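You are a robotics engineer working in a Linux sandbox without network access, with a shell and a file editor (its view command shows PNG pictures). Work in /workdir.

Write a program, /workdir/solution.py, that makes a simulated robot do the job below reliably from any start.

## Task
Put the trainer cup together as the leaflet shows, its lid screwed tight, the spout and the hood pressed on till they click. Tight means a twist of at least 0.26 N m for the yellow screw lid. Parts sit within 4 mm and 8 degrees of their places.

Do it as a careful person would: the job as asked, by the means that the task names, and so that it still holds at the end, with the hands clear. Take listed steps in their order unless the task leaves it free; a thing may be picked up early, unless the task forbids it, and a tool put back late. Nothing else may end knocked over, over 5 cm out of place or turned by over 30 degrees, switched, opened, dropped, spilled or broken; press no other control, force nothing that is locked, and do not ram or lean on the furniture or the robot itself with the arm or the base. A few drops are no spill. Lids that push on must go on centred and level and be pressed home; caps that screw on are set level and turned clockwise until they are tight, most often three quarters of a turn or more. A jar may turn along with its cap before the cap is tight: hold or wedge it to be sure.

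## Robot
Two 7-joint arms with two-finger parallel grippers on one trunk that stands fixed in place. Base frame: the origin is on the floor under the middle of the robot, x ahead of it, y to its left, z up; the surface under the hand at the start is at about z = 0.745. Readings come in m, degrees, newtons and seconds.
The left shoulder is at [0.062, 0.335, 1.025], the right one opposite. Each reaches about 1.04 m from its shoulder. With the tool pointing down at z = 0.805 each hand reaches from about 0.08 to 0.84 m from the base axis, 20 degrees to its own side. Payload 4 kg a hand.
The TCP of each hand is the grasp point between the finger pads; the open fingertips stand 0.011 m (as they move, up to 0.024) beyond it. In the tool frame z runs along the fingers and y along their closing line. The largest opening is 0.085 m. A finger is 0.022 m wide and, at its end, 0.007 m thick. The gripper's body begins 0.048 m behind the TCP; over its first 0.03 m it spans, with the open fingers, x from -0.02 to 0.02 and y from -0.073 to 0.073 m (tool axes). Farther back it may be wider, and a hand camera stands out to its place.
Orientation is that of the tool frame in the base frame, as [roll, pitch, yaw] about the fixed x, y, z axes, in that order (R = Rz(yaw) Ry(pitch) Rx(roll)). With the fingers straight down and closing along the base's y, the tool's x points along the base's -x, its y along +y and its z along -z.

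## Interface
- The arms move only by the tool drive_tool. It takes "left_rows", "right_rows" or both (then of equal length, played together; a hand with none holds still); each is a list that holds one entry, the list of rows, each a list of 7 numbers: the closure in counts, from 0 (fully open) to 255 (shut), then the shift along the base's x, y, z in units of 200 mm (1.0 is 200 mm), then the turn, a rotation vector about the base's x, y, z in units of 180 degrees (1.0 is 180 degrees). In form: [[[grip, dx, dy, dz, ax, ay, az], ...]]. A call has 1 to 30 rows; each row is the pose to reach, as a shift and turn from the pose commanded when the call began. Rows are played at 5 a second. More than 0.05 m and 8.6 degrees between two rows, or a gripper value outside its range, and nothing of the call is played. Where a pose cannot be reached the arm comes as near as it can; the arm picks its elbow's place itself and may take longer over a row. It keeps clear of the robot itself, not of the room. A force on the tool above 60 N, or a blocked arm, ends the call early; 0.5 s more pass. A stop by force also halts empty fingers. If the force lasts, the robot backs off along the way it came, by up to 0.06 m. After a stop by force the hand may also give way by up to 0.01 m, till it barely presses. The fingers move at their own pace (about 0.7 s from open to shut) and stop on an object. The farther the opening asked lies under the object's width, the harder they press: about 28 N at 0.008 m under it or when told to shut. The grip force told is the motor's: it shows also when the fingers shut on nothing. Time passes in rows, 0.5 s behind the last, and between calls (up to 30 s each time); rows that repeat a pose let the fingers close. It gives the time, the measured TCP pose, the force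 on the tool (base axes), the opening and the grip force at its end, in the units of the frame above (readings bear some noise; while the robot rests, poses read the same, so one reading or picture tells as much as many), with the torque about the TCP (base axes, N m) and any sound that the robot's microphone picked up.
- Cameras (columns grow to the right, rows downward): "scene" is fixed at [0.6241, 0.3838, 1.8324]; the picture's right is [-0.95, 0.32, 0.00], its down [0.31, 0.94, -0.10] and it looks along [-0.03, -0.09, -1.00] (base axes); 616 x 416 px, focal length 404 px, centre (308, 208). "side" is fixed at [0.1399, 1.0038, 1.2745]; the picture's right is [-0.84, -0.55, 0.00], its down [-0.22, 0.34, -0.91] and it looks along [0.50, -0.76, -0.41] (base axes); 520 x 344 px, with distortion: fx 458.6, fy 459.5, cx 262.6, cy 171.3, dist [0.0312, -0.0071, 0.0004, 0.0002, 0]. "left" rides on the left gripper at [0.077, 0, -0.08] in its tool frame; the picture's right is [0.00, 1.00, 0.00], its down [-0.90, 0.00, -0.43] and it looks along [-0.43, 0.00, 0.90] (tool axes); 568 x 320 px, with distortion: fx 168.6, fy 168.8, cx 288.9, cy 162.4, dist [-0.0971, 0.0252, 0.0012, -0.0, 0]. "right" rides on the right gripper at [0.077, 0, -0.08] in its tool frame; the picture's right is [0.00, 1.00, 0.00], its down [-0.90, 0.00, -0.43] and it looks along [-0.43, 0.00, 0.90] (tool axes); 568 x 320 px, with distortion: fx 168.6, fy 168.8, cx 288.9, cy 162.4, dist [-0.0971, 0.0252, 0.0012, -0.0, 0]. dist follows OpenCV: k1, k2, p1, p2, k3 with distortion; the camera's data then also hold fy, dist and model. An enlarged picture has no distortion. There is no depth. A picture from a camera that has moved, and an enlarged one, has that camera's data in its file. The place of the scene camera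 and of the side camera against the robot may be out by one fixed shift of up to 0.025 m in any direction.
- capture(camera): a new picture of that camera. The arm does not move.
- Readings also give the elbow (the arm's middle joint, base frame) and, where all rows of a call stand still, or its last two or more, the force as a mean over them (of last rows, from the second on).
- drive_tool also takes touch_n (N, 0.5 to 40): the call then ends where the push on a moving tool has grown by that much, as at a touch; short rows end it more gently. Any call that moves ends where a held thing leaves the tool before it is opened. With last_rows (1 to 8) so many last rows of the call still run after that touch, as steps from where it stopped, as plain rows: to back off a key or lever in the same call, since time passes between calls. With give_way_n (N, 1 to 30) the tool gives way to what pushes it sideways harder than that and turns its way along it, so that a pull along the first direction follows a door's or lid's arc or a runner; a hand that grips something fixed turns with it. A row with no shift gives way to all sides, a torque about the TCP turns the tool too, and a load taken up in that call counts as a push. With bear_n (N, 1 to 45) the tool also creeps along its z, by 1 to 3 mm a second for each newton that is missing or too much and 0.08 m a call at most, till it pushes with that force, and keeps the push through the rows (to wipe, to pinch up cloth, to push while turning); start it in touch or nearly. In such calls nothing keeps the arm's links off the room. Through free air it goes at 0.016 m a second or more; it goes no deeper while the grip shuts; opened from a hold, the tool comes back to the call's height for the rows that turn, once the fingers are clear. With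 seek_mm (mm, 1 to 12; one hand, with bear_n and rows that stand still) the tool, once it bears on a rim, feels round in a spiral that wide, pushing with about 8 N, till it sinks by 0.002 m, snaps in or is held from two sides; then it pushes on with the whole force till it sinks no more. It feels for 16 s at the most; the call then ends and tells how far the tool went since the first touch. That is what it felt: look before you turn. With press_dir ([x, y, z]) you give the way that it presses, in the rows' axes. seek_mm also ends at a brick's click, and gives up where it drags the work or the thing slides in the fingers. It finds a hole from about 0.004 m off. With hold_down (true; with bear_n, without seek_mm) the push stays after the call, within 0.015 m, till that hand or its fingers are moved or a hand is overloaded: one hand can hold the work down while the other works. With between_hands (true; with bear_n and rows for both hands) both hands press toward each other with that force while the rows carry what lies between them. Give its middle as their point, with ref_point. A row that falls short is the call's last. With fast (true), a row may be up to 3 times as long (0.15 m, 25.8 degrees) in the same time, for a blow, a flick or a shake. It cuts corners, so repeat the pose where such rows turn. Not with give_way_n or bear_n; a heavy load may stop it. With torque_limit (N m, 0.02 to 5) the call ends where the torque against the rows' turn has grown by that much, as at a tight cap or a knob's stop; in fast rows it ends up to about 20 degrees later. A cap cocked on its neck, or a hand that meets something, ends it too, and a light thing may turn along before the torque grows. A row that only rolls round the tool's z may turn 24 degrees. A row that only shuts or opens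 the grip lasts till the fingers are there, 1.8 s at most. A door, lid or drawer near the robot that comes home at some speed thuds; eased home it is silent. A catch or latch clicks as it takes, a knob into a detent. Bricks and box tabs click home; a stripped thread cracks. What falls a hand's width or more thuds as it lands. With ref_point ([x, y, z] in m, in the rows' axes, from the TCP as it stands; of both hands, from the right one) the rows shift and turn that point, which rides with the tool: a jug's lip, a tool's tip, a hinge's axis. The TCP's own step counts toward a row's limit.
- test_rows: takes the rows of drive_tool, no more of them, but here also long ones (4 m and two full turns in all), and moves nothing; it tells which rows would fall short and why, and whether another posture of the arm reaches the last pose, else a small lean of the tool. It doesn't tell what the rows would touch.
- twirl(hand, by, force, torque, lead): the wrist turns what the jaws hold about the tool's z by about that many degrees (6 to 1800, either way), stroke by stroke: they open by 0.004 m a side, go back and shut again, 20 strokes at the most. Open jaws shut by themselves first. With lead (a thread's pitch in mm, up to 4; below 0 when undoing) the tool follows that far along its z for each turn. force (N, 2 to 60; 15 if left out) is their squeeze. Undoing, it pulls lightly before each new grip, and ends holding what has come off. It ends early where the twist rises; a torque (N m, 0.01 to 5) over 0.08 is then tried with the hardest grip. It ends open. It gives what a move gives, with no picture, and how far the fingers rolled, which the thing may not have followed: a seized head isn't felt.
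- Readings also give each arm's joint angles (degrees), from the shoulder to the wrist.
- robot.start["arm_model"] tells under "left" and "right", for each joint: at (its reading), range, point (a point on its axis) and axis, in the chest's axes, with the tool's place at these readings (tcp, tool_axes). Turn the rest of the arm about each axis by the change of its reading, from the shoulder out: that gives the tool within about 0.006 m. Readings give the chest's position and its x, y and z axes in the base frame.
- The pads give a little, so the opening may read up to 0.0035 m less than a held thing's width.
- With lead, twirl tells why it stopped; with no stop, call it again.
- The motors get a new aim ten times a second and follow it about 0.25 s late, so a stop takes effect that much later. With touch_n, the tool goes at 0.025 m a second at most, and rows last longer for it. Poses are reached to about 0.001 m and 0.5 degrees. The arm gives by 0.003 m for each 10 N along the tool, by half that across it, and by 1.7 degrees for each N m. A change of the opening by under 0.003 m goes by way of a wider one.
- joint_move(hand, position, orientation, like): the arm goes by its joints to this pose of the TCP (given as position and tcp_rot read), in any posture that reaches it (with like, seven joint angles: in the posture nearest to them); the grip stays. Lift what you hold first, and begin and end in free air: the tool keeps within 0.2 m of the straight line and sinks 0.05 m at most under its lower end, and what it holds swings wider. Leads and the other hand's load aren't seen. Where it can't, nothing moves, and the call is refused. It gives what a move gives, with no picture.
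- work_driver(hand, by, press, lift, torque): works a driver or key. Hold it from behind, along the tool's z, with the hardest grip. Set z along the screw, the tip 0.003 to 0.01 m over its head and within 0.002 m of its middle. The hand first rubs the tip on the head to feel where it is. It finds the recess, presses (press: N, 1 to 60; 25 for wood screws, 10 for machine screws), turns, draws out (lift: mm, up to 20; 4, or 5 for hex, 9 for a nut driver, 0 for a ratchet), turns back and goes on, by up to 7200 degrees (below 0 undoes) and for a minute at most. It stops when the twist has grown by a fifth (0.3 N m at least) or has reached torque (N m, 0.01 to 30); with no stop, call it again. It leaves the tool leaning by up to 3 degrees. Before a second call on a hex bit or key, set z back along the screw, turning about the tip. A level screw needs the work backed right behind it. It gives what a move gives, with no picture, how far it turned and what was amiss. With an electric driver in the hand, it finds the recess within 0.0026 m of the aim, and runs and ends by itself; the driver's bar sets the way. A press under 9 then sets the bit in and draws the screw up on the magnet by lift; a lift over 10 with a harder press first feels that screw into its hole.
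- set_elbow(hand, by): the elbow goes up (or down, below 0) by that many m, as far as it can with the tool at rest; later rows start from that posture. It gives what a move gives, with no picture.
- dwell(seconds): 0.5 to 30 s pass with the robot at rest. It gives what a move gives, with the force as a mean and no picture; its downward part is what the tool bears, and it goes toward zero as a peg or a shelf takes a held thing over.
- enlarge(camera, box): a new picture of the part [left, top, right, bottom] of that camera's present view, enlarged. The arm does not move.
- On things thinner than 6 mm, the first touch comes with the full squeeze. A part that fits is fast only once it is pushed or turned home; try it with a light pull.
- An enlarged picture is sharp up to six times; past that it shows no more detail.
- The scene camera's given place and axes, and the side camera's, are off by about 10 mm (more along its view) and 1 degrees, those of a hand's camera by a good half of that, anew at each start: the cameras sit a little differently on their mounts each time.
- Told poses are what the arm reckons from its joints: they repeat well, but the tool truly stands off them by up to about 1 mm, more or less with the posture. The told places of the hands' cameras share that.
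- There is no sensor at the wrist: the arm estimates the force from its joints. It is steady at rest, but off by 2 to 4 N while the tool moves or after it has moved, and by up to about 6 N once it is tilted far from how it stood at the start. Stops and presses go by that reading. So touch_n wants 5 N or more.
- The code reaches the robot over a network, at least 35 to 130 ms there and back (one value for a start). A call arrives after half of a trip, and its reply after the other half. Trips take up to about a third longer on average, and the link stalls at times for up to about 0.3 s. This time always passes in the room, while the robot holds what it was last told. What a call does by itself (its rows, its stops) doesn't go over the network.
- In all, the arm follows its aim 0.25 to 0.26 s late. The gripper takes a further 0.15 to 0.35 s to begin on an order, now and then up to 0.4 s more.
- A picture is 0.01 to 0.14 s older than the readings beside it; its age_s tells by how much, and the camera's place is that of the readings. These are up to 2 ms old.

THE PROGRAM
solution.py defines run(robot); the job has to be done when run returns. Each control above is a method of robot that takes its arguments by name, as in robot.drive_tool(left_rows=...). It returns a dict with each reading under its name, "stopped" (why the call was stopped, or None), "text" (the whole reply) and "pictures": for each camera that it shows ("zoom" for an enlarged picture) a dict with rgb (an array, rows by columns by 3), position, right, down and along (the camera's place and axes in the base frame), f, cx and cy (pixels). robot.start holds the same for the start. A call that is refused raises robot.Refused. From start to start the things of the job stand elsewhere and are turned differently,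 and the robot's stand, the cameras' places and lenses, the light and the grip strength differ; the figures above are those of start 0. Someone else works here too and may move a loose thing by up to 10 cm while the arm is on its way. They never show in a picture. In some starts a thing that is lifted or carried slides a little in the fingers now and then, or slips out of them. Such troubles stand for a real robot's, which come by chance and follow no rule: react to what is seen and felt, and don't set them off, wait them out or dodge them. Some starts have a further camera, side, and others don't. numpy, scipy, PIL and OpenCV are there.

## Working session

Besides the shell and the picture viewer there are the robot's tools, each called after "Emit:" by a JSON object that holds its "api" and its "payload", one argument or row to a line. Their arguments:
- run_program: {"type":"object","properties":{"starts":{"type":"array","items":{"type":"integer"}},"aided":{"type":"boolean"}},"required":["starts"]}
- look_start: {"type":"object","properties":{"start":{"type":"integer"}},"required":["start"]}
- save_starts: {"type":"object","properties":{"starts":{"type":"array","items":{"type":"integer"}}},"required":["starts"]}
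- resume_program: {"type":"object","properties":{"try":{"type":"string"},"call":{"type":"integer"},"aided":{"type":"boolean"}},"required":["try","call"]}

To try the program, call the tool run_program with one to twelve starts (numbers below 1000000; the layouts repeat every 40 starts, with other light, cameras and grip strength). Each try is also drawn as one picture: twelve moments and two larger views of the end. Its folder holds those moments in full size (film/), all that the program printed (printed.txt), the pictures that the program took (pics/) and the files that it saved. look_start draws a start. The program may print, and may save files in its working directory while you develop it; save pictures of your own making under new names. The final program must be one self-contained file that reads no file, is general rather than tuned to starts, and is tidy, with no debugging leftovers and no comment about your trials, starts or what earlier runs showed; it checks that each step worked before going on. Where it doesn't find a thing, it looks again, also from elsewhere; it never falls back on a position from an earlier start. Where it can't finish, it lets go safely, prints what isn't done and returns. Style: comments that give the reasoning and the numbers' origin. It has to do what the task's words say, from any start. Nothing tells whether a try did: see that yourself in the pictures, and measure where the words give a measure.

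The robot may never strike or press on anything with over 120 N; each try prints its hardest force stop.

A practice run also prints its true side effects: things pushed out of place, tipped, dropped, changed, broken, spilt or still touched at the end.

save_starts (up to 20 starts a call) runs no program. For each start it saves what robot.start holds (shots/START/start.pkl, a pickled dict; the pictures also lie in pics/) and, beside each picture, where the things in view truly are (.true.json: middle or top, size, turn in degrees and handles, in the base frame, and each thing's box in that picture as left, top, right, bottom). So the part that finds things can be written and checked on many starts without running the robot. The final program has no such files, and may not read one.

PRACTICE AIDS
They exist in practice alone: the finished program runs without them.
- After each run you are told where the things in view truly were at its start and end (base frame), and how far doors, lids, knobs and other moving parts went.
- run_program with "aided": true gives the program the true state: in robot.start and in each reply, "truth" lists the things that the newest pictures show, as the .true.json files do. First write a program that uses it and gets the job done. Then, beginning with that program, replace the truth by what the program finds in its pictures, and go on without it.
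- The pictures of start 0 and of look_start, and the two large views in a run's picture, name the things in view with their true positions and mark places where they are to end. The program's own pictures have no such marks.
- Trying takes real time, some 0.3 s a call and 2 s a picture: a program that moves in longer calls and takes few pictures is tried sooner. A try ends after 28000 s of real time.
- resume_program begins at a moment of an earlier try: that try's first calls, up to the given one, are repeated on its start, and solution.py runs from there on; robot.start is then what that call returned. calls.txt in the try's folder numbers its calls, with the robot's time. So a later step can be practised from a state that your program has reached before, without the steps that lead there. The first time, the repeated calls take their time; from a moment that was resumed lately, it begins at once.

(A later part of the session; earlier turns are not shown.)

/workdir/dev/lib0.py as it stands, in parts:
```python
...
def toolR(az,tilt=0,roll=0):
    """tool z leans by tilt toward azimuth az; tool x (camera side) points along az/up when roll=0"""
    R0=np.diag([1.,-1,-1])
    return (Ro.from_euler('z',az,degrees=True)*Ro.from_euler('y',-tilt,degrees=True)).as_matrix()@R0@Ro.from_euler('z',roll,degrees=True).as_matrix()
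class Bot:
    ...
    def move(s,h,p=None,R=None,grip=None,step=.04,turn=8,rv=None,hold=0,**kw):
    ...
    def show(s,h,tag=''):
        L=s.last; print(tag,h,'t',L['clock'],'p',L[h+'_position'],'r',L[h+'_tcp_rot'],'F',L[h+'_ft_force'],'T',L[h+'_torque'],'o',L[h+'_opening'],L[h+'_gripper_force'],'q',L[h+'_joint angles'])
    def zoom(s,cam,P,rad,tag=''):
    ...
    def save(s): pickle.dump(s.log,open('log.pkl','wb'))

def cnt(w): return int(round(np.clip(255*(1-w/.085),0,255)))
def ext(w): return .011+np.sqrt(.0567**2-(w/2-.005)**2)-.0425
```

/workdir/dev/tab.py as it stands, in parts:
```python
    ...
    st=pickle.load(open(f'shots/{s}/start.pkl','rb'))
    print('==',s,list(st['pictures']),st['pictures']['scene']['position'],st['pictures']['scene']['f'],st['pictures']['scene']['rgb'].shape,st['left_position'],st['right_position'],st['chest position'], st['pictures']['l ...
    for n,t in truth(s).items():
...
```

```bash
cd /workdir; cut -c1-230 runs/006_start0/printed.txt | head -44; python3 - <<'E'
import pickle,cv2,numpy as np
L=pickle.load(open('runs/006_start0/log.pkl','rb'))
print([(l['tag'],l['zoom']['rgb'].shape,l['zoom']['f']) for l in L])
def sheet(ls,name):
    t=[]
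    for l in ls:
        im=l['zoom']['rgb']; c=np.zeros((320,568,3),'u1'); c[:im.shape[0],:im.shape[1]]=im[:320,:568]; t.append(c[:,84:484])
    cv2.imwrite(name,np.vstack([np.hstack(t[i:i+4]) for i in range(0,len(t),4)])[...,::-1])
sheet(L[:16],'dev/a.png'); sheet(L[16:],'dev/b.png')
E
```

```text
 right t 9.3 p [0.3998, -0.0502, 0.95] r [56.7, -89.9, -146.8] F [-2.8, 0.7, -0.4] T [0.12, 0.28, -0.19] o 0.0853 0.1 q [-51.7, 102.9, -82.3, 124.1, 17.7, 16.8, 87.2]
   err [-0.2  0.   0. ] [ 0. -0.  0.]
50 0.0684
100 0.0524
150 0.0352
200 0.0184
230 0.0088
255 0.0
0 0.0853
   err [ 0.1    -0.3     0.5782] [ 0.099  -0.0141  0.0146]
   err [-0.4     0.1     0.7782] [ 0.099  -0.0141  0.0146]
   >> None ["left joints allow a turn about the tool's z of: [220.0, -220.0]"]
blue trainer cup left t 34.4 p [0.5806, 0.2612, 0.8617] r [180.0, 0.0, -8.1] F [-0.7, 1.8, -1.1] T [-0.16, -0.02, 0.1] o 0.0484 27.6 q [13.8, 39.4, 10.7, 85.6, -8.1, 55.7, 7.3]
 left t 37.5 p [0.5305, 0.2608, 0.9796] r [-179.9, 0.1, -8.2] F [-0.2, 2.9, -0.4] T [-0.36, 0.08, 0.06] o 0.0484 27.9 q [15.7, 25.8, 11.3, 85.9, -5.2, 68.9, 4.6]
   err [-0.2    -0.4    -0.1218] [ 0.1329 -0.0484  0.0579]
   err [-0.2    -0.3     0.0782] [ 0.1329 -0.0484  0.0579]
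   >> None ["left joints allow a turn about the tool's z of: [180.0, -190.0]"]
green fruit basket left t 64.0 p [0.6918, 0.6277, 0.8161] r [-179.9, -0.1, 25.0] F [0.3, 1.6, -0.3] T [-0.14, 0.03, 0.11] o 0.0472 18.9 q [-20.5, 67.8, 19.3, 33.9, -18.0, 79.9, 6.2]
 left t 66.5 p [0.6415, 0.6277, 0.9793] r [-179.9, -0.1, 25.0] F [-0.9, 0.2, -0.2] T [0.03, 0.02, 0.06] o 0.0472 19.5 q [-21.3, 53.9, 21.7, 34.4, -17.3, 93.5, 8.4]
   err [-0.5 -0.1 -0.1] [-0.0595 -0.2155  0.1315]
   err [-0.7  0.1  0. ] [-0.0595 -0.2155  0.1315]
   >> None ["left joints allow a turn about the tool's z of: [190.0, -200.0]"]
white inner straw left t 94.0 p [0.7003, 0.4601, 0.8731] r [179.9, -0.2, 11.2] F [-0.8, 0.3, 0.7] T [-0.1, -0.11, 0.13] o 0.0108 20.2 q [-5.2, 56.1, 17.9, 49.2, -15.4, 76.3, 7.9]
 left t 96.6 p [0.6503, 0.4594, 0.9804] r [179.9, -0.2, 11.2] F [0.4, 2.9, -1.4] T [-0.4, 0.03, -0.05] o 0.0108 21.0 q [-4.0, 44.3, 20.4, 53.8, -14.3, 83.8, 9.3]
   err [-0.4     0.      0.3782] [-0.208  -0.1917  0.068 ]
   err [-0.2    -0.2     0.3782] [-0.208  -0.1917  0.068 ]
   >> None ["left joints allow a turn about the tool's z of: [190.0, -190.0]"]
pink seal ring left t 124.2 p [0.7387, 0.3067, 0.7712] r [179.8, -0.2, -2.3] F [0.5, 0.8, -0.4] T [-0.18, 0.14, 0.13] o 0.0472 19.5 q [7.3, 66.4, 16.7, 45.5, -16.5, 69.5, 7.7]
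 left t 126.9 p [0.6881, 0.3064, 0.9796] r [180.0, 0.1, -2.3] F [0.7, 4.0, -0.8] T [-0.48, 0.13, 0.14] o 0.0472 19.5 q [8.0, 48.6, 17.1, 44.7, -12.8, 88.1, 6.2]
   err [-0.7    -0.5     0.1188] [-0.153  -0.1631  0.0011]
STOP stopped in row 5 (left hand): the force on the tool passed its limit at 74 N (the readings are from after the stop); the commanded pose is now the measured one
   err [ 0.4 -0.2  0.1] [-0.6718  0.1907 -0.1476]
   >> None ["left joints allow a turn about the tool's z of: [230.0, -220.0]", 'stops so far: 1, the hardest at 74 N']
teal spout left t 152.5 p [0.5545, 0.1873, 0.8205] r [-174.9, -3.9, -15.9] F [0.7, 0.3, 0.1] T [-0.14, 0.21, 0.02] o 0.0196 0.0 q [29.2, 40.3, 15.9, 94.9, -7.5, 42.4, 3.8]
 left t 155.6 p [0.4955, 0.1917, 0.9799] r [-174.9, -3.9, -15.9] F [0.5, 2.2, 1.2] T [-0.35, 0.13, 0.16] o 0.0196 0.1 q [34.2, 21.3, 18.3, 93.8, -1.5, 62.1, -0.9]
   err [ 0.6    -0.1     0.0664] [-0.5777  0.7185 -0.2631]
   err [0.5    0.5    0.7664] [-0.5777  0.7185 -0.2631]
   >> None ["left joints allow a turn about the tool's z of: [190.0, -200.0]", 'stops so far: 1, the hardest at 74 N']
yellow screw lid left t 184.1 p [0.5684, -0.0675, 0.7793] r [179.1, 0.2, -38.8] F [0.5, 3.1, 0.7] T [-0.58, 0.13, 0.08] o 0.058 22.5 q [41.4, 60.6, 9.6, 56.7, -10.3, 63.7, 6.8]
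 left t 187.6 p [0.5184, -0.0679, 0.9794] r [179.1, 0.2, -38.8] F [0.6, 0.6, -0.5] T [-0.18, 0.19, 0.12] o 0.058 21.6 q [44.3, 44.6, 9.5, 52.1, -7.6, 84.0, 2.2]
   err [-0.0741 -0.3025  0.0536] [-0.6715  0.5059 -0.4129]
   err [ 0.1259 -0.3025  0.1536] [-0.6715  0.5059 -0.4129]
   >> None ["left joints allow a turn about the tool's z of: [190.0, -200.0]", 'stops so far: 1, the hardest at 74 N']
purple hood left t 215.0 p [0.7534, -0.0664, 0.7805] r [179.1, -21.9, -30.2] F [0.8, 0.5, 0.3] T [-0.2, 0.21, 0.02] o 0.0532 21.4 q [32.2, 68.1, 9.7, 43.4, -13.3, 47.4, 7.2]
[('blue trainer cup above', (319, 568, 3), 579.6), ('blue trainer cup held', (319, 568, 3), 372.6), ('blue trainer cup side', (319, 568, 3), 423.8), ('blue trainer cup under', (319, 568, 3), 443.9), ('green fruit basket above', (319, 568, 3), 523.2), ('green fruit basket held', (319, 568, 3), 573.5), ('green fruit basket side', (319, 568, 3), 743.3), ('green fruit basket under', (319, 568, 3), 768.2), ('white inner straw above', (319, 568, 3), 572.4), ('white inner straw held', (319, 568, 3), 304.7), ('white inner straw side', (319, 568, 3), 354.7), ('white inner straw under', (319, 568, 3), 368.4), ('pink seal ring above', (319, 568, 3), 477.9), ('pink seal ring held', (319, 568, 3), 660.3), ('pink seal ring side', (319, 568, 3), 930.8), ('pink seal ring under', (319, 568, 3), 930.8), ('teal spout above', (319, 568, 3), 451.7), ('teal spout held', (319, 568, 3), 813.1), ('teal spout side', (319, 568, 3), 930.8), ('teal spout under', (319, 568, 3), 930.8), ('yellow screw lid above', (319, 568, 3), 455.8), ('yellow screw lid held', (319, 568, 3), 495.5), ('yellow screw lid side', (319, 568, 3), 792.6), ('yellow screw lid under', (319, 568, 3), 819.8), ('purple hood above', (319, 568, 3), 477.7), ('purple hood held',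 (319, 568, 3), 551.4), ('purple hood side', (319, 568, 3), 864.8), ('purple hood under', (319, 568, 3), 896.0), ('orange handle ring above', (319, 568, 3), 523.5), ('orange handle ring held', (319, 568, 3), 283.9), ('orange handle ring side', (319, 568, 3), 379.9), ('orange handle ring under', (319, 568, 3), 395.5)]
```

View /workdir/dev/a.png

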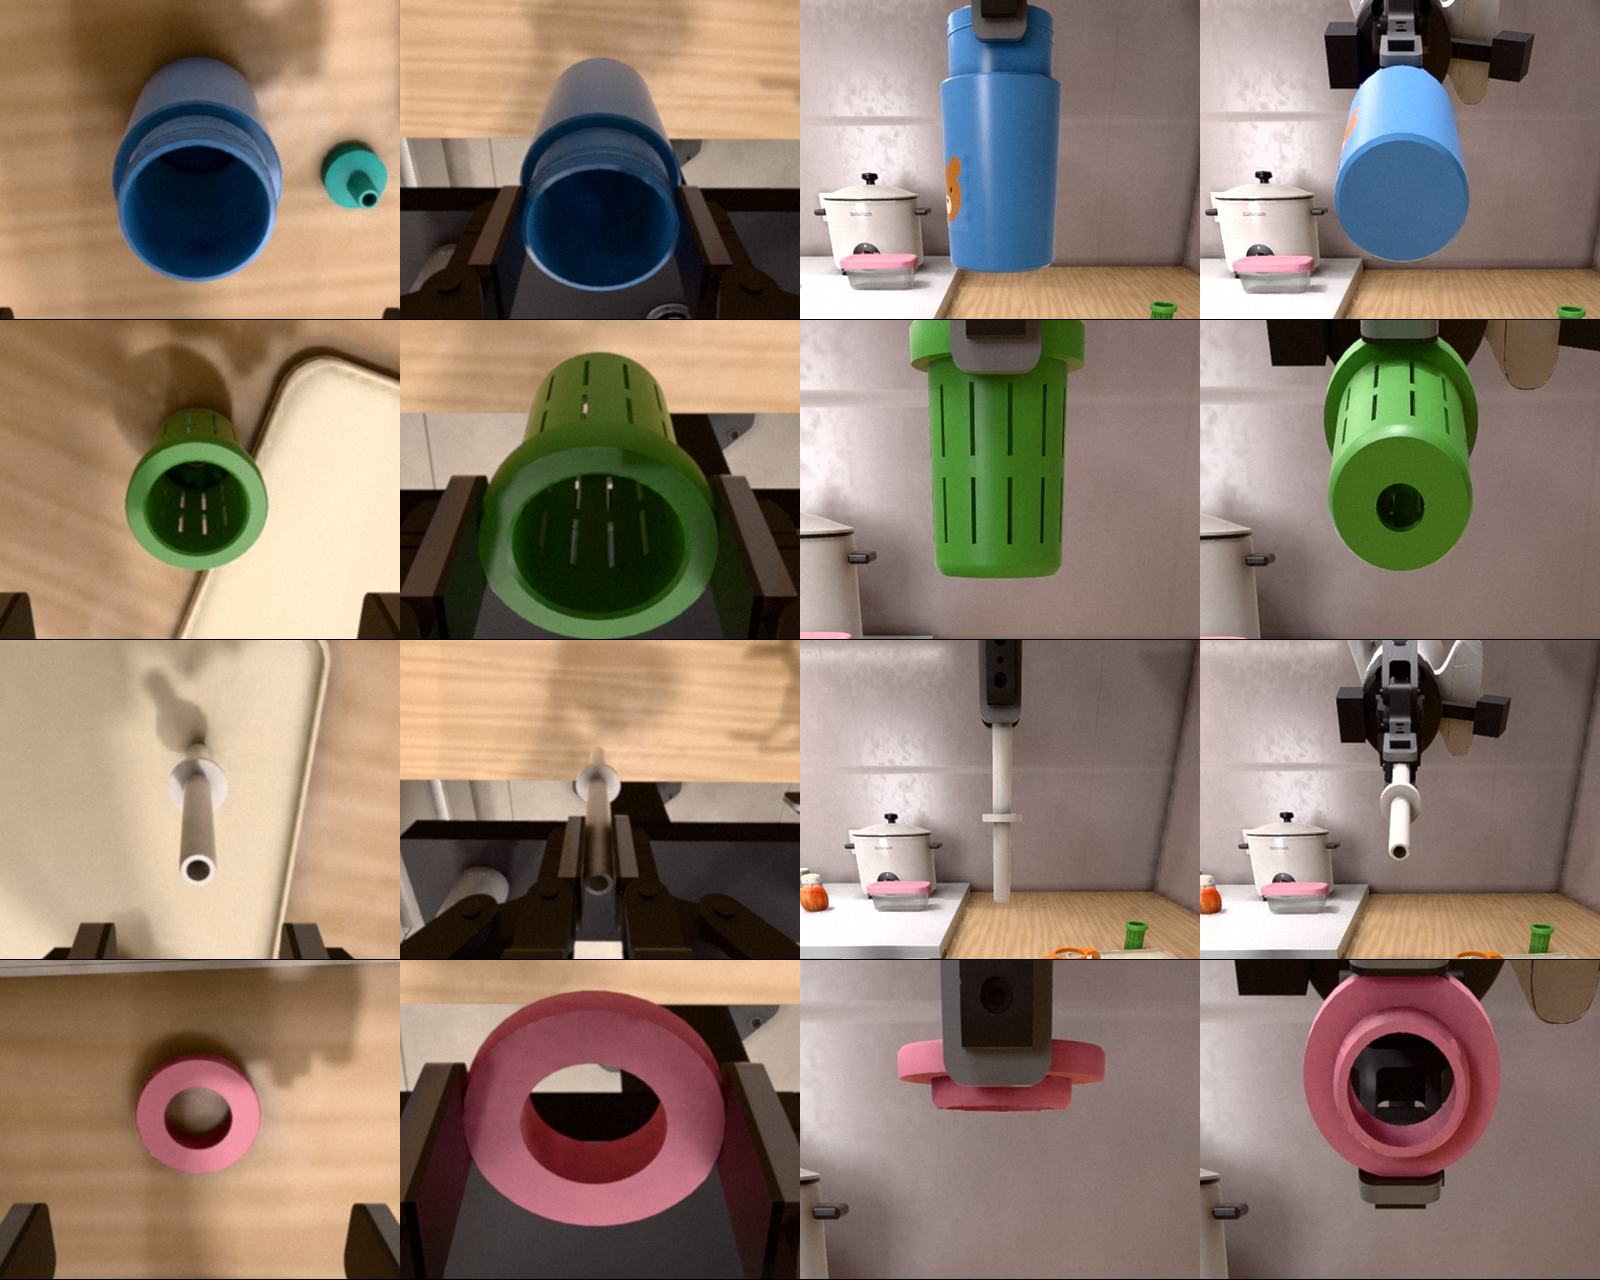

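View /workdir/dev/b.png

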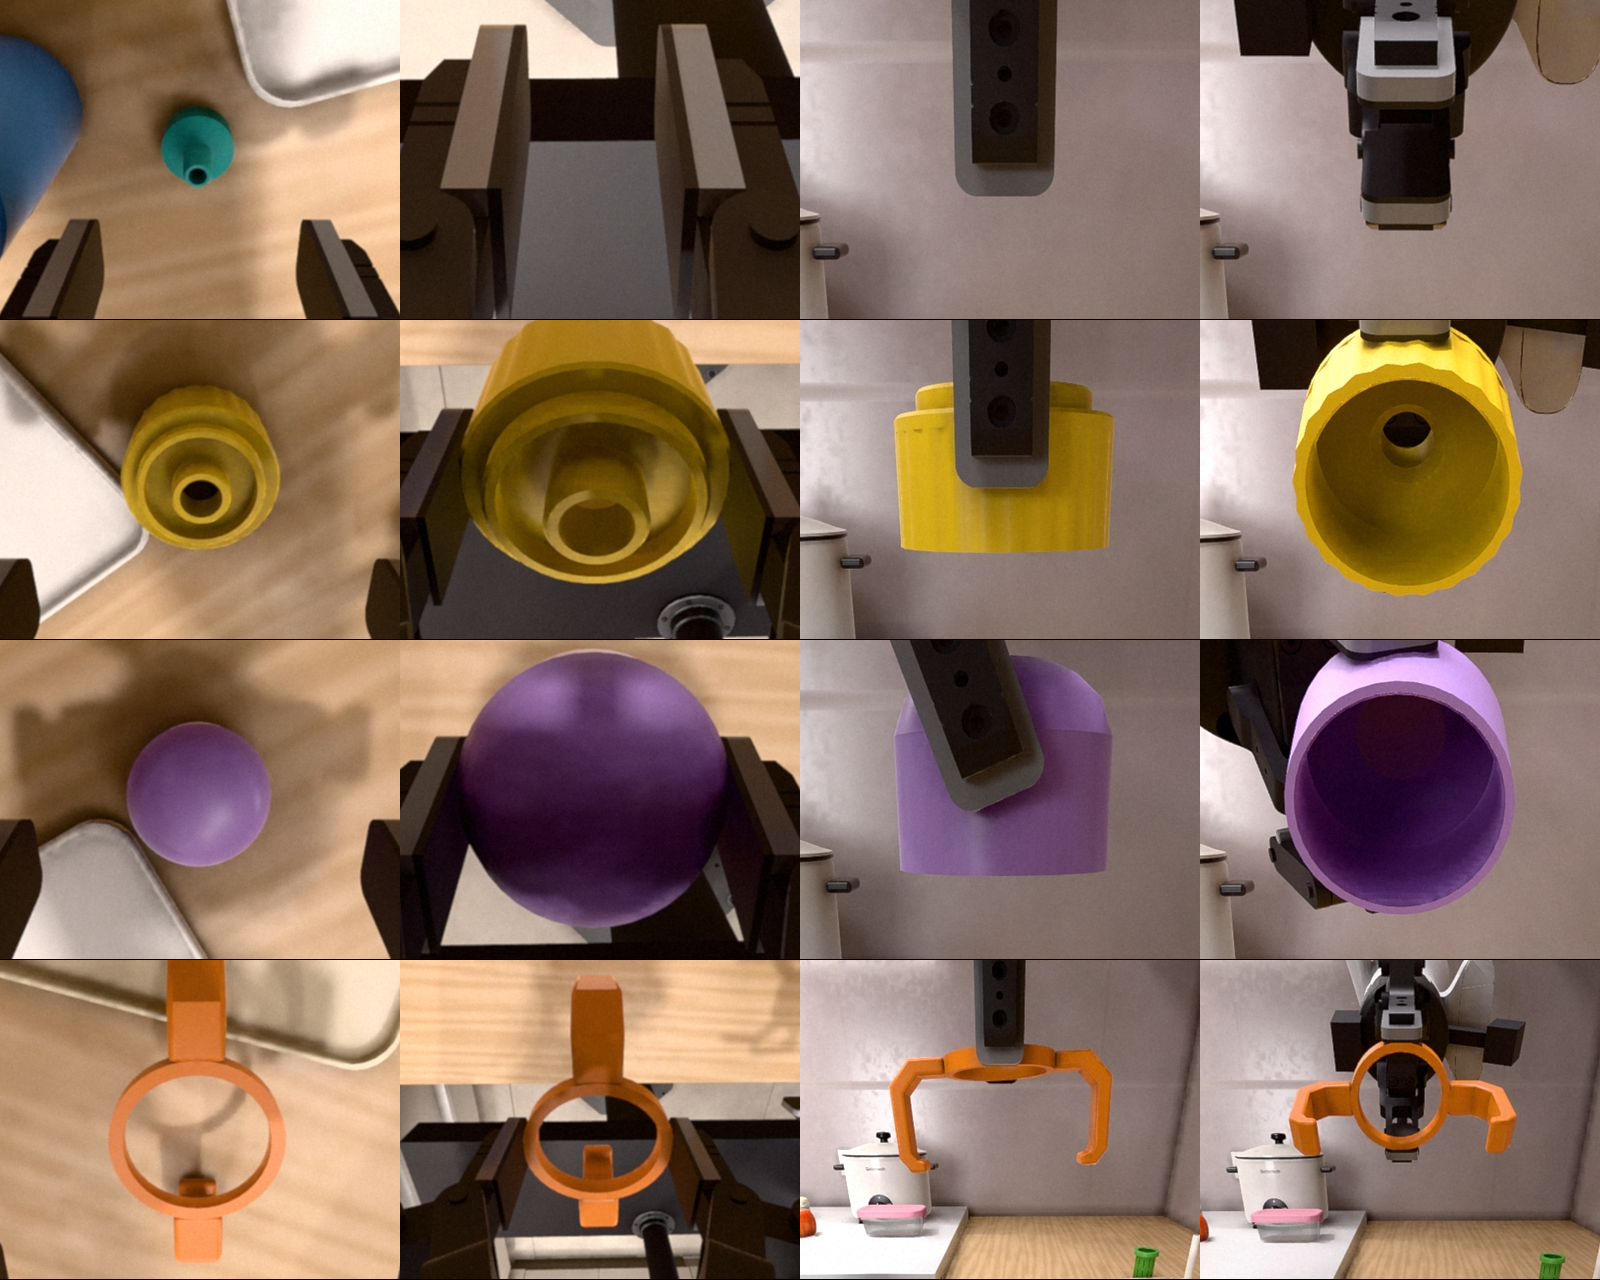

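```bash
cd /workdir
python3 - <<'E'
import pickle,numpy as np
from scipy.spatial.transform import Rotation as Ro
np.set_printoptions(precision=4,suppress=True,linewidth=200)
L=pickle.load(open('runs/006_start0/log.pkl','rb'))
for l in L[:20]:
    h=l['cam']; st=l['last']; c=l['full']; z=l['zoom']
    R=Ro.from_euler('xyz',st[h+'_tcp_rot'],degrees=True).as_matrix()
    k=z['f']/c['f']; b=l['box']
    print(h,R.T@(c['position']-st[h+'_position'])*1000,(z['position']-c['position'])*1000,R.T@c['along'],b,'%.3f %.3f'%(k,568/(b[2]-b[0])),z['cx'],z['cy'],'%.1f %.1f'%((c['cx']-b[0])*k,(c['cy']-b[1])*k),z['age_s'],[k for k in z if k not in c])
E
```

```text
left [ 76.3393  -0.2991 -80.8996] [0. 0. 0.] [-0.4303 -0.0005  0.9027] [209, 100, 368, 190] 3.438 3.572 285.4 222.2 274.7 214.5 0.09 []
left [ 76.3832  -0.1261 -80.8342] [ 0.  -0.1 -0.1] [-0.4294 -0.0008  0.9031] [168, 102, 408, 238] 2.210 2.367 286.2 141.7 267.2 133.5 0.09 []
right [ 76.7   0.7 -79.4] [0.1 0.  0. ] [-0.432   0.0027  0.9019] [186, 23, 389, 137] 2.514 2.798 287.9 383.1 258.7 350.4 0.11 []
right [ 76.8      0.8388 -79.4987] [0. 0. 0.] [-0.432   0.0012  0.9019] [190, 26, 385, 135] 2.633 2.913 288.1 391.3 260.4 359.1 0.093 []
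left [ 76.5447  -0.484  -80.9658] [0. 0. 0.] [-0.43   -0.0008  0.9029] [201, 102, 377, 201] 3.103 3.227 283.5 195.3 272.8 187.4 0.11 []
left [ 76.3     -0.579  -80.4041] [0.  0.1 0. ] [-0.4303 -0.0005  0.9027] [208, 137, 369, 228] 3.402 3.528 285.4 88.4 275.2 86.4 0.106 []
right [ 76.7      0.8388 -79.4987] [0. 0. 0.] [-0.432   0.0013  0.9019] [229, 47, 347, 113] 4.409 4.814 288.0 538.5 264.1 508.8 0.103 []
right [ 76.7      0.8388 -79.4987] [0. 0. 0.] [-0.4321  0.0012  0.9018] [231, 48, 344, 112] 4.556 5.027 290.8 550.7 263.8 521.2 0.086 []
left [ 76.5904  -0.6523 -80.9344] [0. 0. 0.] [-0.4294 -0.0004  0.9031] [208, 100, 369, 191] 3.395 3.528 285.4 219.7 274.7 211.8 0.078 []
left [ 76.443   -0.3413 -80.6662] [0. 0. 0.] [-0.4306 -0.0012  0.9026] [145, 89, 433, 252] 1.807 1.972 283.7 143.9 260.1 132.7 0.094 []
right [ 76.7      0.8388 -79.4987] [0. 0. 0.] [-0.4321  0.0012  0.9018] [167, 12, 408, 148] 2.104 2.357 287.3 349.3 256.5 316.4 0.09 []
right [ 76.7      0.8388 -79.4987] [0. 0. 0.] [-0.4321  0.0012  0.9018] [171, 15, 404, 146] 2.185 2.438 287.3 354.8 257.6 322.1 0.107 []
left [ 76.325   -0.1706 -80.6352] [0.  0.1 0. ] [-0.4294 -0.001   0.9031] [192, 104, 384, 212] 2.835 2.958 286.7 173.1 274.7 165.5 0.085 []
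left [ 75.9399  -0.8323 -80.8676] [0.1 0.  0. ] [-0.429  -0.0001  0.9034] [220, 156, 359, 235] 3.916 4.086 281.4 25.7 269.8 25.1 0.084 []
right [ 76.8      0.8388 -79.4987] [0. 0. 0.] [-0.4322  0.0012  0.9018] [240, 54, 335, 107] 5.521 5.979 292.1 628.1 270.0 598.5 0.103 []
right [ 76.8      0.9388 -79.4985] [0. 0. 0.] [-0.4322  0.0013  0.9018] [240, 54, 335, 107] 5.521 5.979 292.1 628.1 270.0 598.5 0.107 []
left [ 76.0671  -0.12   -81.0353] [0. 0. 0.] [-0.4299 -0.0007  0.9028] [187, 104, 389, 218] 2.679 2.812 286.5 163.9 273.0 156.5 0.091 []
left [ 76.3189  -0.5735 -80.6828] [0. 0. 0.] [-0.4294  0.0002  0.9031] [233, 175, 346, 239] 4.823 5.027 280.9 -60.9 269.6 -60.8 0.085 []
right [ 76.8      0.8388 -79.4987] [0. 0. 0.] [-0.4321  0.0011  0.9018] [240, 54, 335, 107] 5.521 5.979 292.1 628.1 270.0 598.5 0.105 []
right [ 76.8   0.8 -79.5] [0. 0. 0.] [-0.4321  0.0028  0.9018] [240, 54, 335, 107] 5.521 5.979 292.1 628.1 270.0 598.5 0.108 []
```

```bash
cd /workdir; cat > dev/dims.py <<'E'
# Fit each part's circles in the side / under / held / above views, with a free pose per view.
import pickle,cv2,numpy as np,sys
from scipy.spatial.transform import Rotation as Ro
from scipy.optimize import least_squares
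np.set_printoptions(precision=2,suppress=True,linewidth=200)
L={l['tag']:l for l in pickle.load(open('runs/006_start0/log.pkl','rb'))}
def unwarp(l,O,ex,ey,half=(40,40),k=6):
    z=l['zoom']; X,Y=np.meshgrid(np.arange(-half[0]*k,half[0]*k+1)/k/1000,-np.arange(-half[1]*k,half[1]*k+1)/k/1000)
    d=O+X[...,None]*ex+Y[...,None]*ey-z['position']
    u=z['f']*(d@z['right'])/(d@z['along'])+z['cx']; v=z['f']*(d@z['down'])/(d@z['along'])+z['cy']
    im=cv2.remap(z['rgb'],u.astype('f4'),v.astype('f4'),cv2.INTER_CUBIC)
    return im
tiles=[]
S=np.array([.40,.12,1.03])
for n,h in (('blue trainer cup',(40,65)),('green fruit basket',(40,65)),('white inner straw',(25,65)),('pink seal ring',(35,65)),('yellow screw lid',(40,65)),('purple hood',(40,65))):
    l=L[n+' side']; im=unwarp(l,S,np.array([1.,0,0]),np.array([0,0,1.]),h,4)
    tiles.append(im)
cv2.imwrite('dev/a.png',np.hstack(tiles)[...,::-1])
for n in L:
    if 'side' in n or 'under' in n:
        l=L[n]; cv2.imwrite('dev/v_%s.png'%n.replace(' ','_'),cv2.resize(l['zoom']['rgb'],None,fx=2,fy=2,interpolation=cv2.INTER_CUBIC)[...,::-1])
E
python3 dev/dims.py
cat > solution.py <<'E'
import sys,os,time; sys.path.insert(0,'/workdir/dev')
from lib0 import *
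def run(robot):
    b=Bot(robot); T=dict(b.truth)
    b.move('right',rv=[0,0,-b.last['right_joint angles'][6]])
    b.move('right',[.40,-.05,.95],toolR(90,90)); b.show('right')
    b.move('left',rv=[0,0,b.last['left_joint angles'][6]])
    S=np.array([.40,.12,1.0])
    for g in (0,80,160,225):
        b.move('left',S+[0,.08,0],toolR(-90,0),grip=g,hold=2); b.move('left'); b.zoom('right',S+[0,.08,.04],.07,'grip %d'%g)
    b.move('left',S+[0,.15,-.08],toolR(0,0),grip=0,hold=2); b.zoom('right',S+[0,.15,.02],.15,'gripside')
    b.move('left',S+[0,.15,-.08],toolR(-90,0),grip=0,hold=2); b.zoom('right',S+[0,.15,.02],.15,'gripfront')
    b.move('left',S+[0,.15,-.08],toolR(-180,0),grip=0,hold=2); b.zoom('right',S+[0,.15,.02],.15,'gripside2')
    b.move('left',S+[0,.15,0],toolR(-90,0))
    S=np.array([.40,.08,1.01])
    for n,w,dz,az in (('teal spout',.028,.028,-110),('pink seal ring',.048,.008,0),('yellow screw lid',.059,.025,-39),('green fruit basket',.048,.009,25),('white inner straw',.011,.016,11),('orange handle ring',.06,.008,21)):
        t=T[n]; c=np.array(t['centre']); top=t['foot_top_z'][1]
        R=toolR(az,0); g=np.array([c[0],c[1],top-dz])-R[:,2]*ext(w)
        hi=g+[-.02,0,.13]
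        b.move('left',[hi[0]-.03,hi[1],.98],R,grip=cnt(min(.085,w+.02))); b.move('left',g+[0,0,.05])
        b.move('left',g,step=.02,hold=2,touch_n=10)
        r=b.move('left',grip=cnt(w-.008)); b.show('left',n)
        b.move('left',g+[0,0,.07],step=.02); b.move('left',[hi[0]-.03,hi[1],.98])
        off=R.T@(c-g)
        S1=S+[0,.0 if max(t['size'])<.07 else .06,0]
        for yaw in (0,-90):
            R1=toolR(yaw,0); b.move('left',S1-R1@off+([0,.02,0] if yaw else 0),R1,hold=3)
            b.zoom('right',S1+([0,.02,0] if yaw else 0),max(t['size'])*.7,n+' side%d'%yaw)
        R1=toolR(0,0); b.move('left',S1-R1@off,R1)
        R2=Ro.from_euler('x',-75,degrees=True).as_matrix()@R1
        b.move('left',S1-R2@off,R2,hold=3)
        b.zoom('right',S1,max(t['size'])*.7,n+' under')
        b.zoom('left',S1,max(t['size'])*.7,n+' held')
        b.move('left',S1-R1@off,R1)
        b.move('left',[hi[0]-.03,hi[1],.98],R); b.move('left',g+[0,0,.07]); b.move('left',g+[0,0,.0005],step=.015,hold=2)
        b.move('left',grip=cnt(min(.085,w+.02))); b.move('left',g+[0,0,.07]); b.move('left',[hi[0]-.03,hi[1],.98])
        b.save()
E
```

```text
(no output)
```

Emit:
{"api": "run_program", "payload": {
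  "starts": [0],
  "aided": true
}}

```text
start 0: the program ran to its end; ended at 270 s after 179 calls; force stops 0; side effects: none; picture: runs/007_start0/film.png
truly, at the start (base frame, m): blue trainer cup middle [0.581, 0.261, 0.799], turned -79.0 degrees; orange handle ring middle [0.518, 0.459, 0.775], turned -159.0 degrees; green fruit basket middle [0.692, 0.628, 0.777], turned 35.0 degrees; white inner straw middle [0.701, 0.46, 0.813], turned 96.0 degrees; pink seal ring middle [0.739, 0.307, 0.751], turned -123.0 degrees; yellow screw lid middle [0.568, -0.068, 0.767], turned -116.0 degrees; teal spout middle [0.545, 0.191, 0.763], turned -129.0 degrees; purple hood middle [0.76, -0.07, 0.768], turned -130.0 degrees; white tray middle [0.661, 0.065, 0.751], turned -90.0 degrees; cream tray middle [0.652, 0.5, 0.764], turned -84.0 degrees
truly, at the end (base frame, m): blue trainer cup middle [0.581, 0.261, 0.799], turned -79.0 degrees; orange handle ring middle [0.518, 0.459, 0.775], turned -159.0 degrees; green fruit basket middle [0.691, 0.628, 0.777], turned 36.0 degrees; white inner straw middle [0.701, 0.46, 0.813], turned 96.0 degrees; pink seal ring middle [0.739, 0.306, 0.751], turned -123.0 degrees; yellow screw lid middle [0.567, -0.066, 0.767], turned -116.0 degrees; teal spout middle [0.506, 0.269, 0.763], turned -129.0 degrees; purple hood middle [0.76, -0.07, 0.768], turned -130.0 degrees; cream tray middle [0.652, 0.5, 0.764], turned -84.0 degrees; white tray middle [0.661, 0.065, 0.751], turned -90.0 degrees
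 right t 9.3 p [0.3998, -0.0502, 0.95] r [56.7, -89.9, -146.8] F [-2.8, 0.7, -0.4] T [0.12, 0.28, -0.19] o 0.0853 0.1 q [-51.7, 102.9, -82.3, 124.1, 17.7, 16.8, 87.2]
teal spout left t 48.5 p [0.5441, 0.1909, 0.7777] r [179.9, 0.0, -109.9] F [0.2, 1.2, 1.2] T [-0.04, 0.03, 0.11] o 0.02 0.1 q [11.1, 45.3, -7.8, 93.5, 8.3, 41.9, 87.1]
pink seal ring left t 89.5 p [0.7389, 0.3068, 0.771] r [179.9, 0.1, 0.1] F [2.8, 1.4, 0.8] T [-0.21, 0.47, 0.12] o 0.0467 16.1 q [6.3, 66.7, 14.1, 44.7, -13.9, 70.0, 4.1]
yellow screw lid left t 128.5 p [0.5681, -0.0686, 0.7835] r [-179.9, -0.1, -38.8] F [0.8, 1.2, -0.4] T [-0.17, 0.12, 0.08] o 0.058 21.5 q [39.6, 60.0, 3.9, 56.9, -3.6, 63.1, 2.8]
green fruit basket left t 165.9 p [0.6919, 0.6276, 0.8213] r [179.9, 0.1, 25.0] F [1.2, 2.7, -0.5] T [-0.47, 0.25, 0.14] o 0.0472 21.8 q [-21.1, 67.7, 17.5, 32.8, -16.4, 80.9, 5.6]
white inner straw left t 206.8 p [0.701, 0.4597, 0.888] r [179.9, 0.0, 11.0] F [-1.4, 0.5, 2.2] T [-0.08, -0.05, 0.19] o 0.0108 19.2 q [-6.4, 55.6, 14.8, 47.0, -12.5, 78.6, 6.5]
orange handle ring left t 241.3 p [0.5174, 0.4588, 0.8172] r [179.9, 0.0, 20.9] F [-1.1, 0.9, -0.4] T [-0.07, -0.12, 0.07] o 0.06 21.3 q [-5.6, 38.6, 15.9, 99.1, -14.4, 44.3, 7.6]
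```

```bash
cd /workdir; python3 - <<'E'
import pickle,cv2,numpy as np
L={l['tag']:l for l in pickle.load(open('runs/007_start0/log.pkl','rb'))}
from scipy.spatial.transform import Rotation as Ro
def unwarp(l,O,ex,ey,xr,yr,k):
    z=l['zoom']; X,Y=np.meshgrid(np.arange(xr[0]*k,xr[1]*k+1)/k/1000,np.arange(yr[1]*k,yr[0]*k-1,-1)/k/1000)
    d=O+X[...,None]*ex+Y[...,None]*ey-z['position']
    u=z['f']*(d@z['right'])/(d@z['along'])+z['cx']; v=z['f']*(d@z['down'])/(d@z['along'])+z['cy']
    im=cv2.remap(z['rgb'],u.astype('f4'),v.astype('f4'),cv2.INTER_CUBIC)
    im=(255*(im/255.)**.6).astype('u1')
    for x in range(-100,101,20):
        if xr[0]<=x<=xr[1]: im[::3,int((x-xr[0])*k)]=(255,0,0); cv2.putText(im,str(x),(int((x-xr[0])*k),im.shape[0]-3),0,.35,(255,255,0))
    for y in range(-100,301,20):
        if yr[0]<=y<=yr[1]: im[int((yr[1]-y)*k),::3]=(255,0,0); cv2.putText(im,str(y),(0,int((yr[1]-y)*k)),0,.35,(255,255,0))
    return im
ex=np.array([1.,0,0]); ez=np.array([0,0,1.])
t=[unwarp(L['grip %d'%g],np.array(L['grip %d'%g]['last']['left_position']),ex,ez,(-80,80),(-30,100),2.5) for g in (0,80,160,225)]
u=[unwarp(L[g],np.array(L[g]['last']['left_position']),ex,ez,(-105,105),(-30,220),2.5) for g in ('gripside','gripfront','gripside2')]
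a=np.hstack(t); b=np.hstack(u); b=np.pad(b,((0,0),(0,a.shape[1]-b.shape[1]),(0,0)))
cv2.imwrite('dev/a.png',np.vstack([a,b])[...,::-1])
E
```

```text
(no output)
```

View /workdir/dev/a.png

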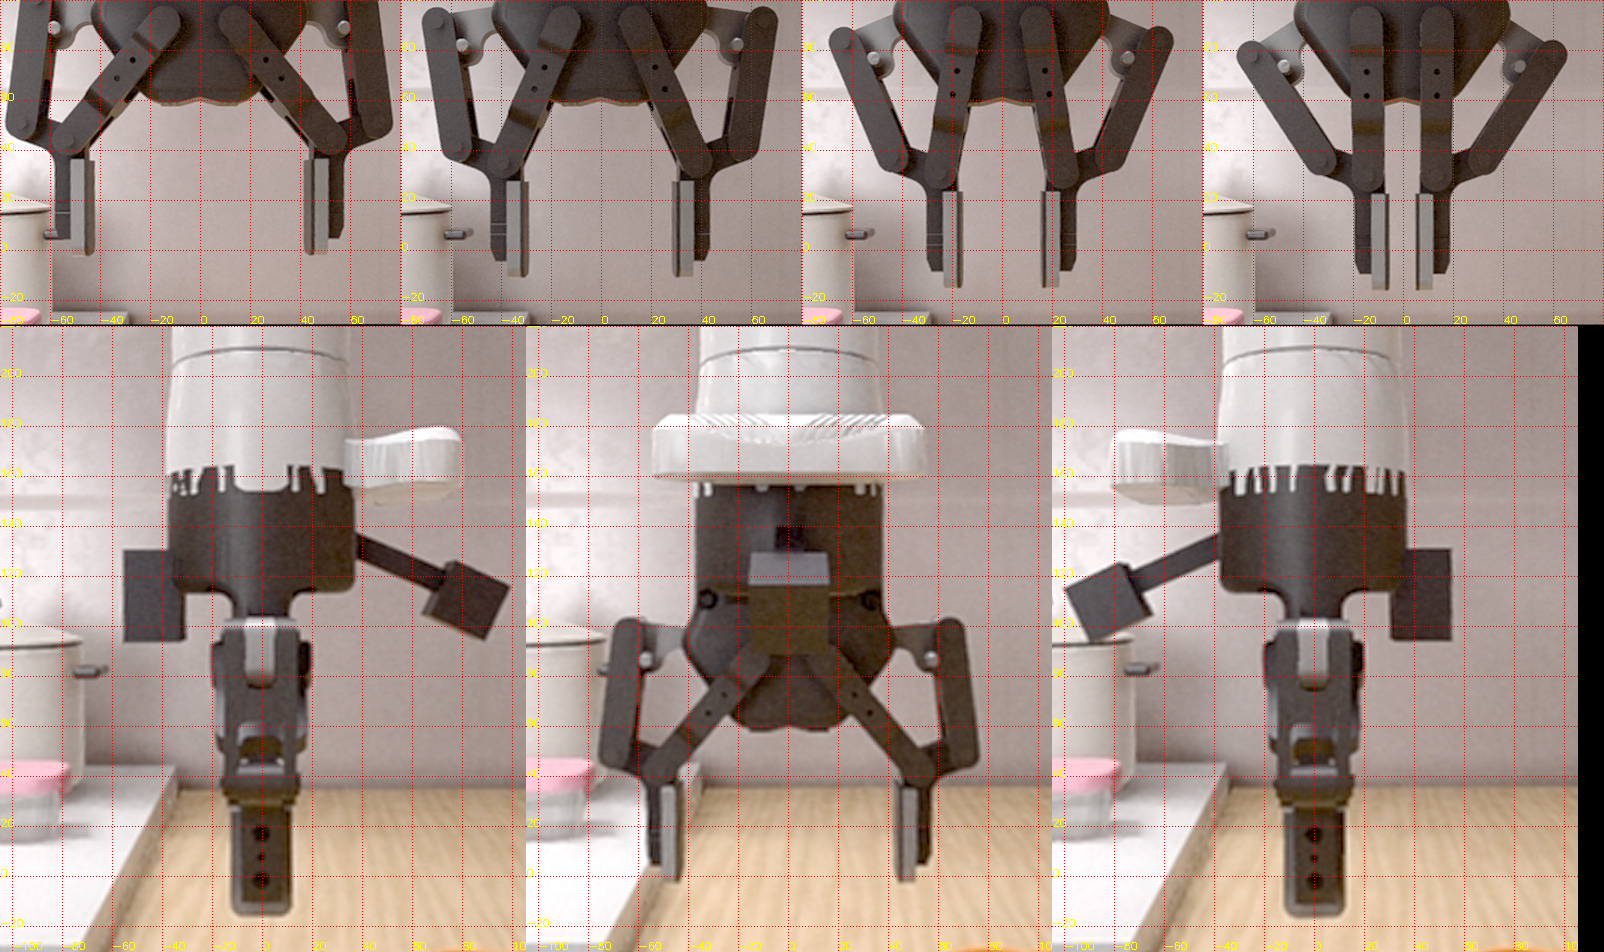

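```bash
cd /workdir
python3 - <<'E'
import pickle,cv2,numpy as np
L={l['tag']:l for l in pickle.load(open('runs/007_start0/log.pkl','rb'))}
print(list(L))
t=[]
for n in ('pink seal ring','yellow screw lid','green fruit basket','orange handle ring'):
    t.append(np.hstack([np.pad(L[n+k]['zoom']['rgb'][:319,84:484],((0,0),(0,0),(0,0))) for k in (' side0',' side-90',' under',' held')]))
cv2.imwrite('dev/a.png',np.vstack(t)[...,::-1])
E
```

```text
['grip 0', 'grip 80', 'grip 160', 'grip 225', 'gripside', 'gripfront', 'gripside2', 'teal spout side0', 'teal spout side-90', 'teal spout under', 'teal spout held', 'pink seal ring side0', 'pink seal ring side-90', 'pink seal ring under', 'pink seal ring held', 'yellow screw lid side0', 'yellow screw lid side-90', 'yellow screw lid under', 'yellow screw lid held', 'green fruit basket side0', 'green fruit basket side-90', 'green fruit basket under', 'green fruit basket held', 'white inner straw side0', 'white inner straw side-90', 'white inner straw under', 'white inner straw held', 'orange handle ring side0', 'orange handle ring side-90', 'orange handle ring under', 'orange handle ring held']
```

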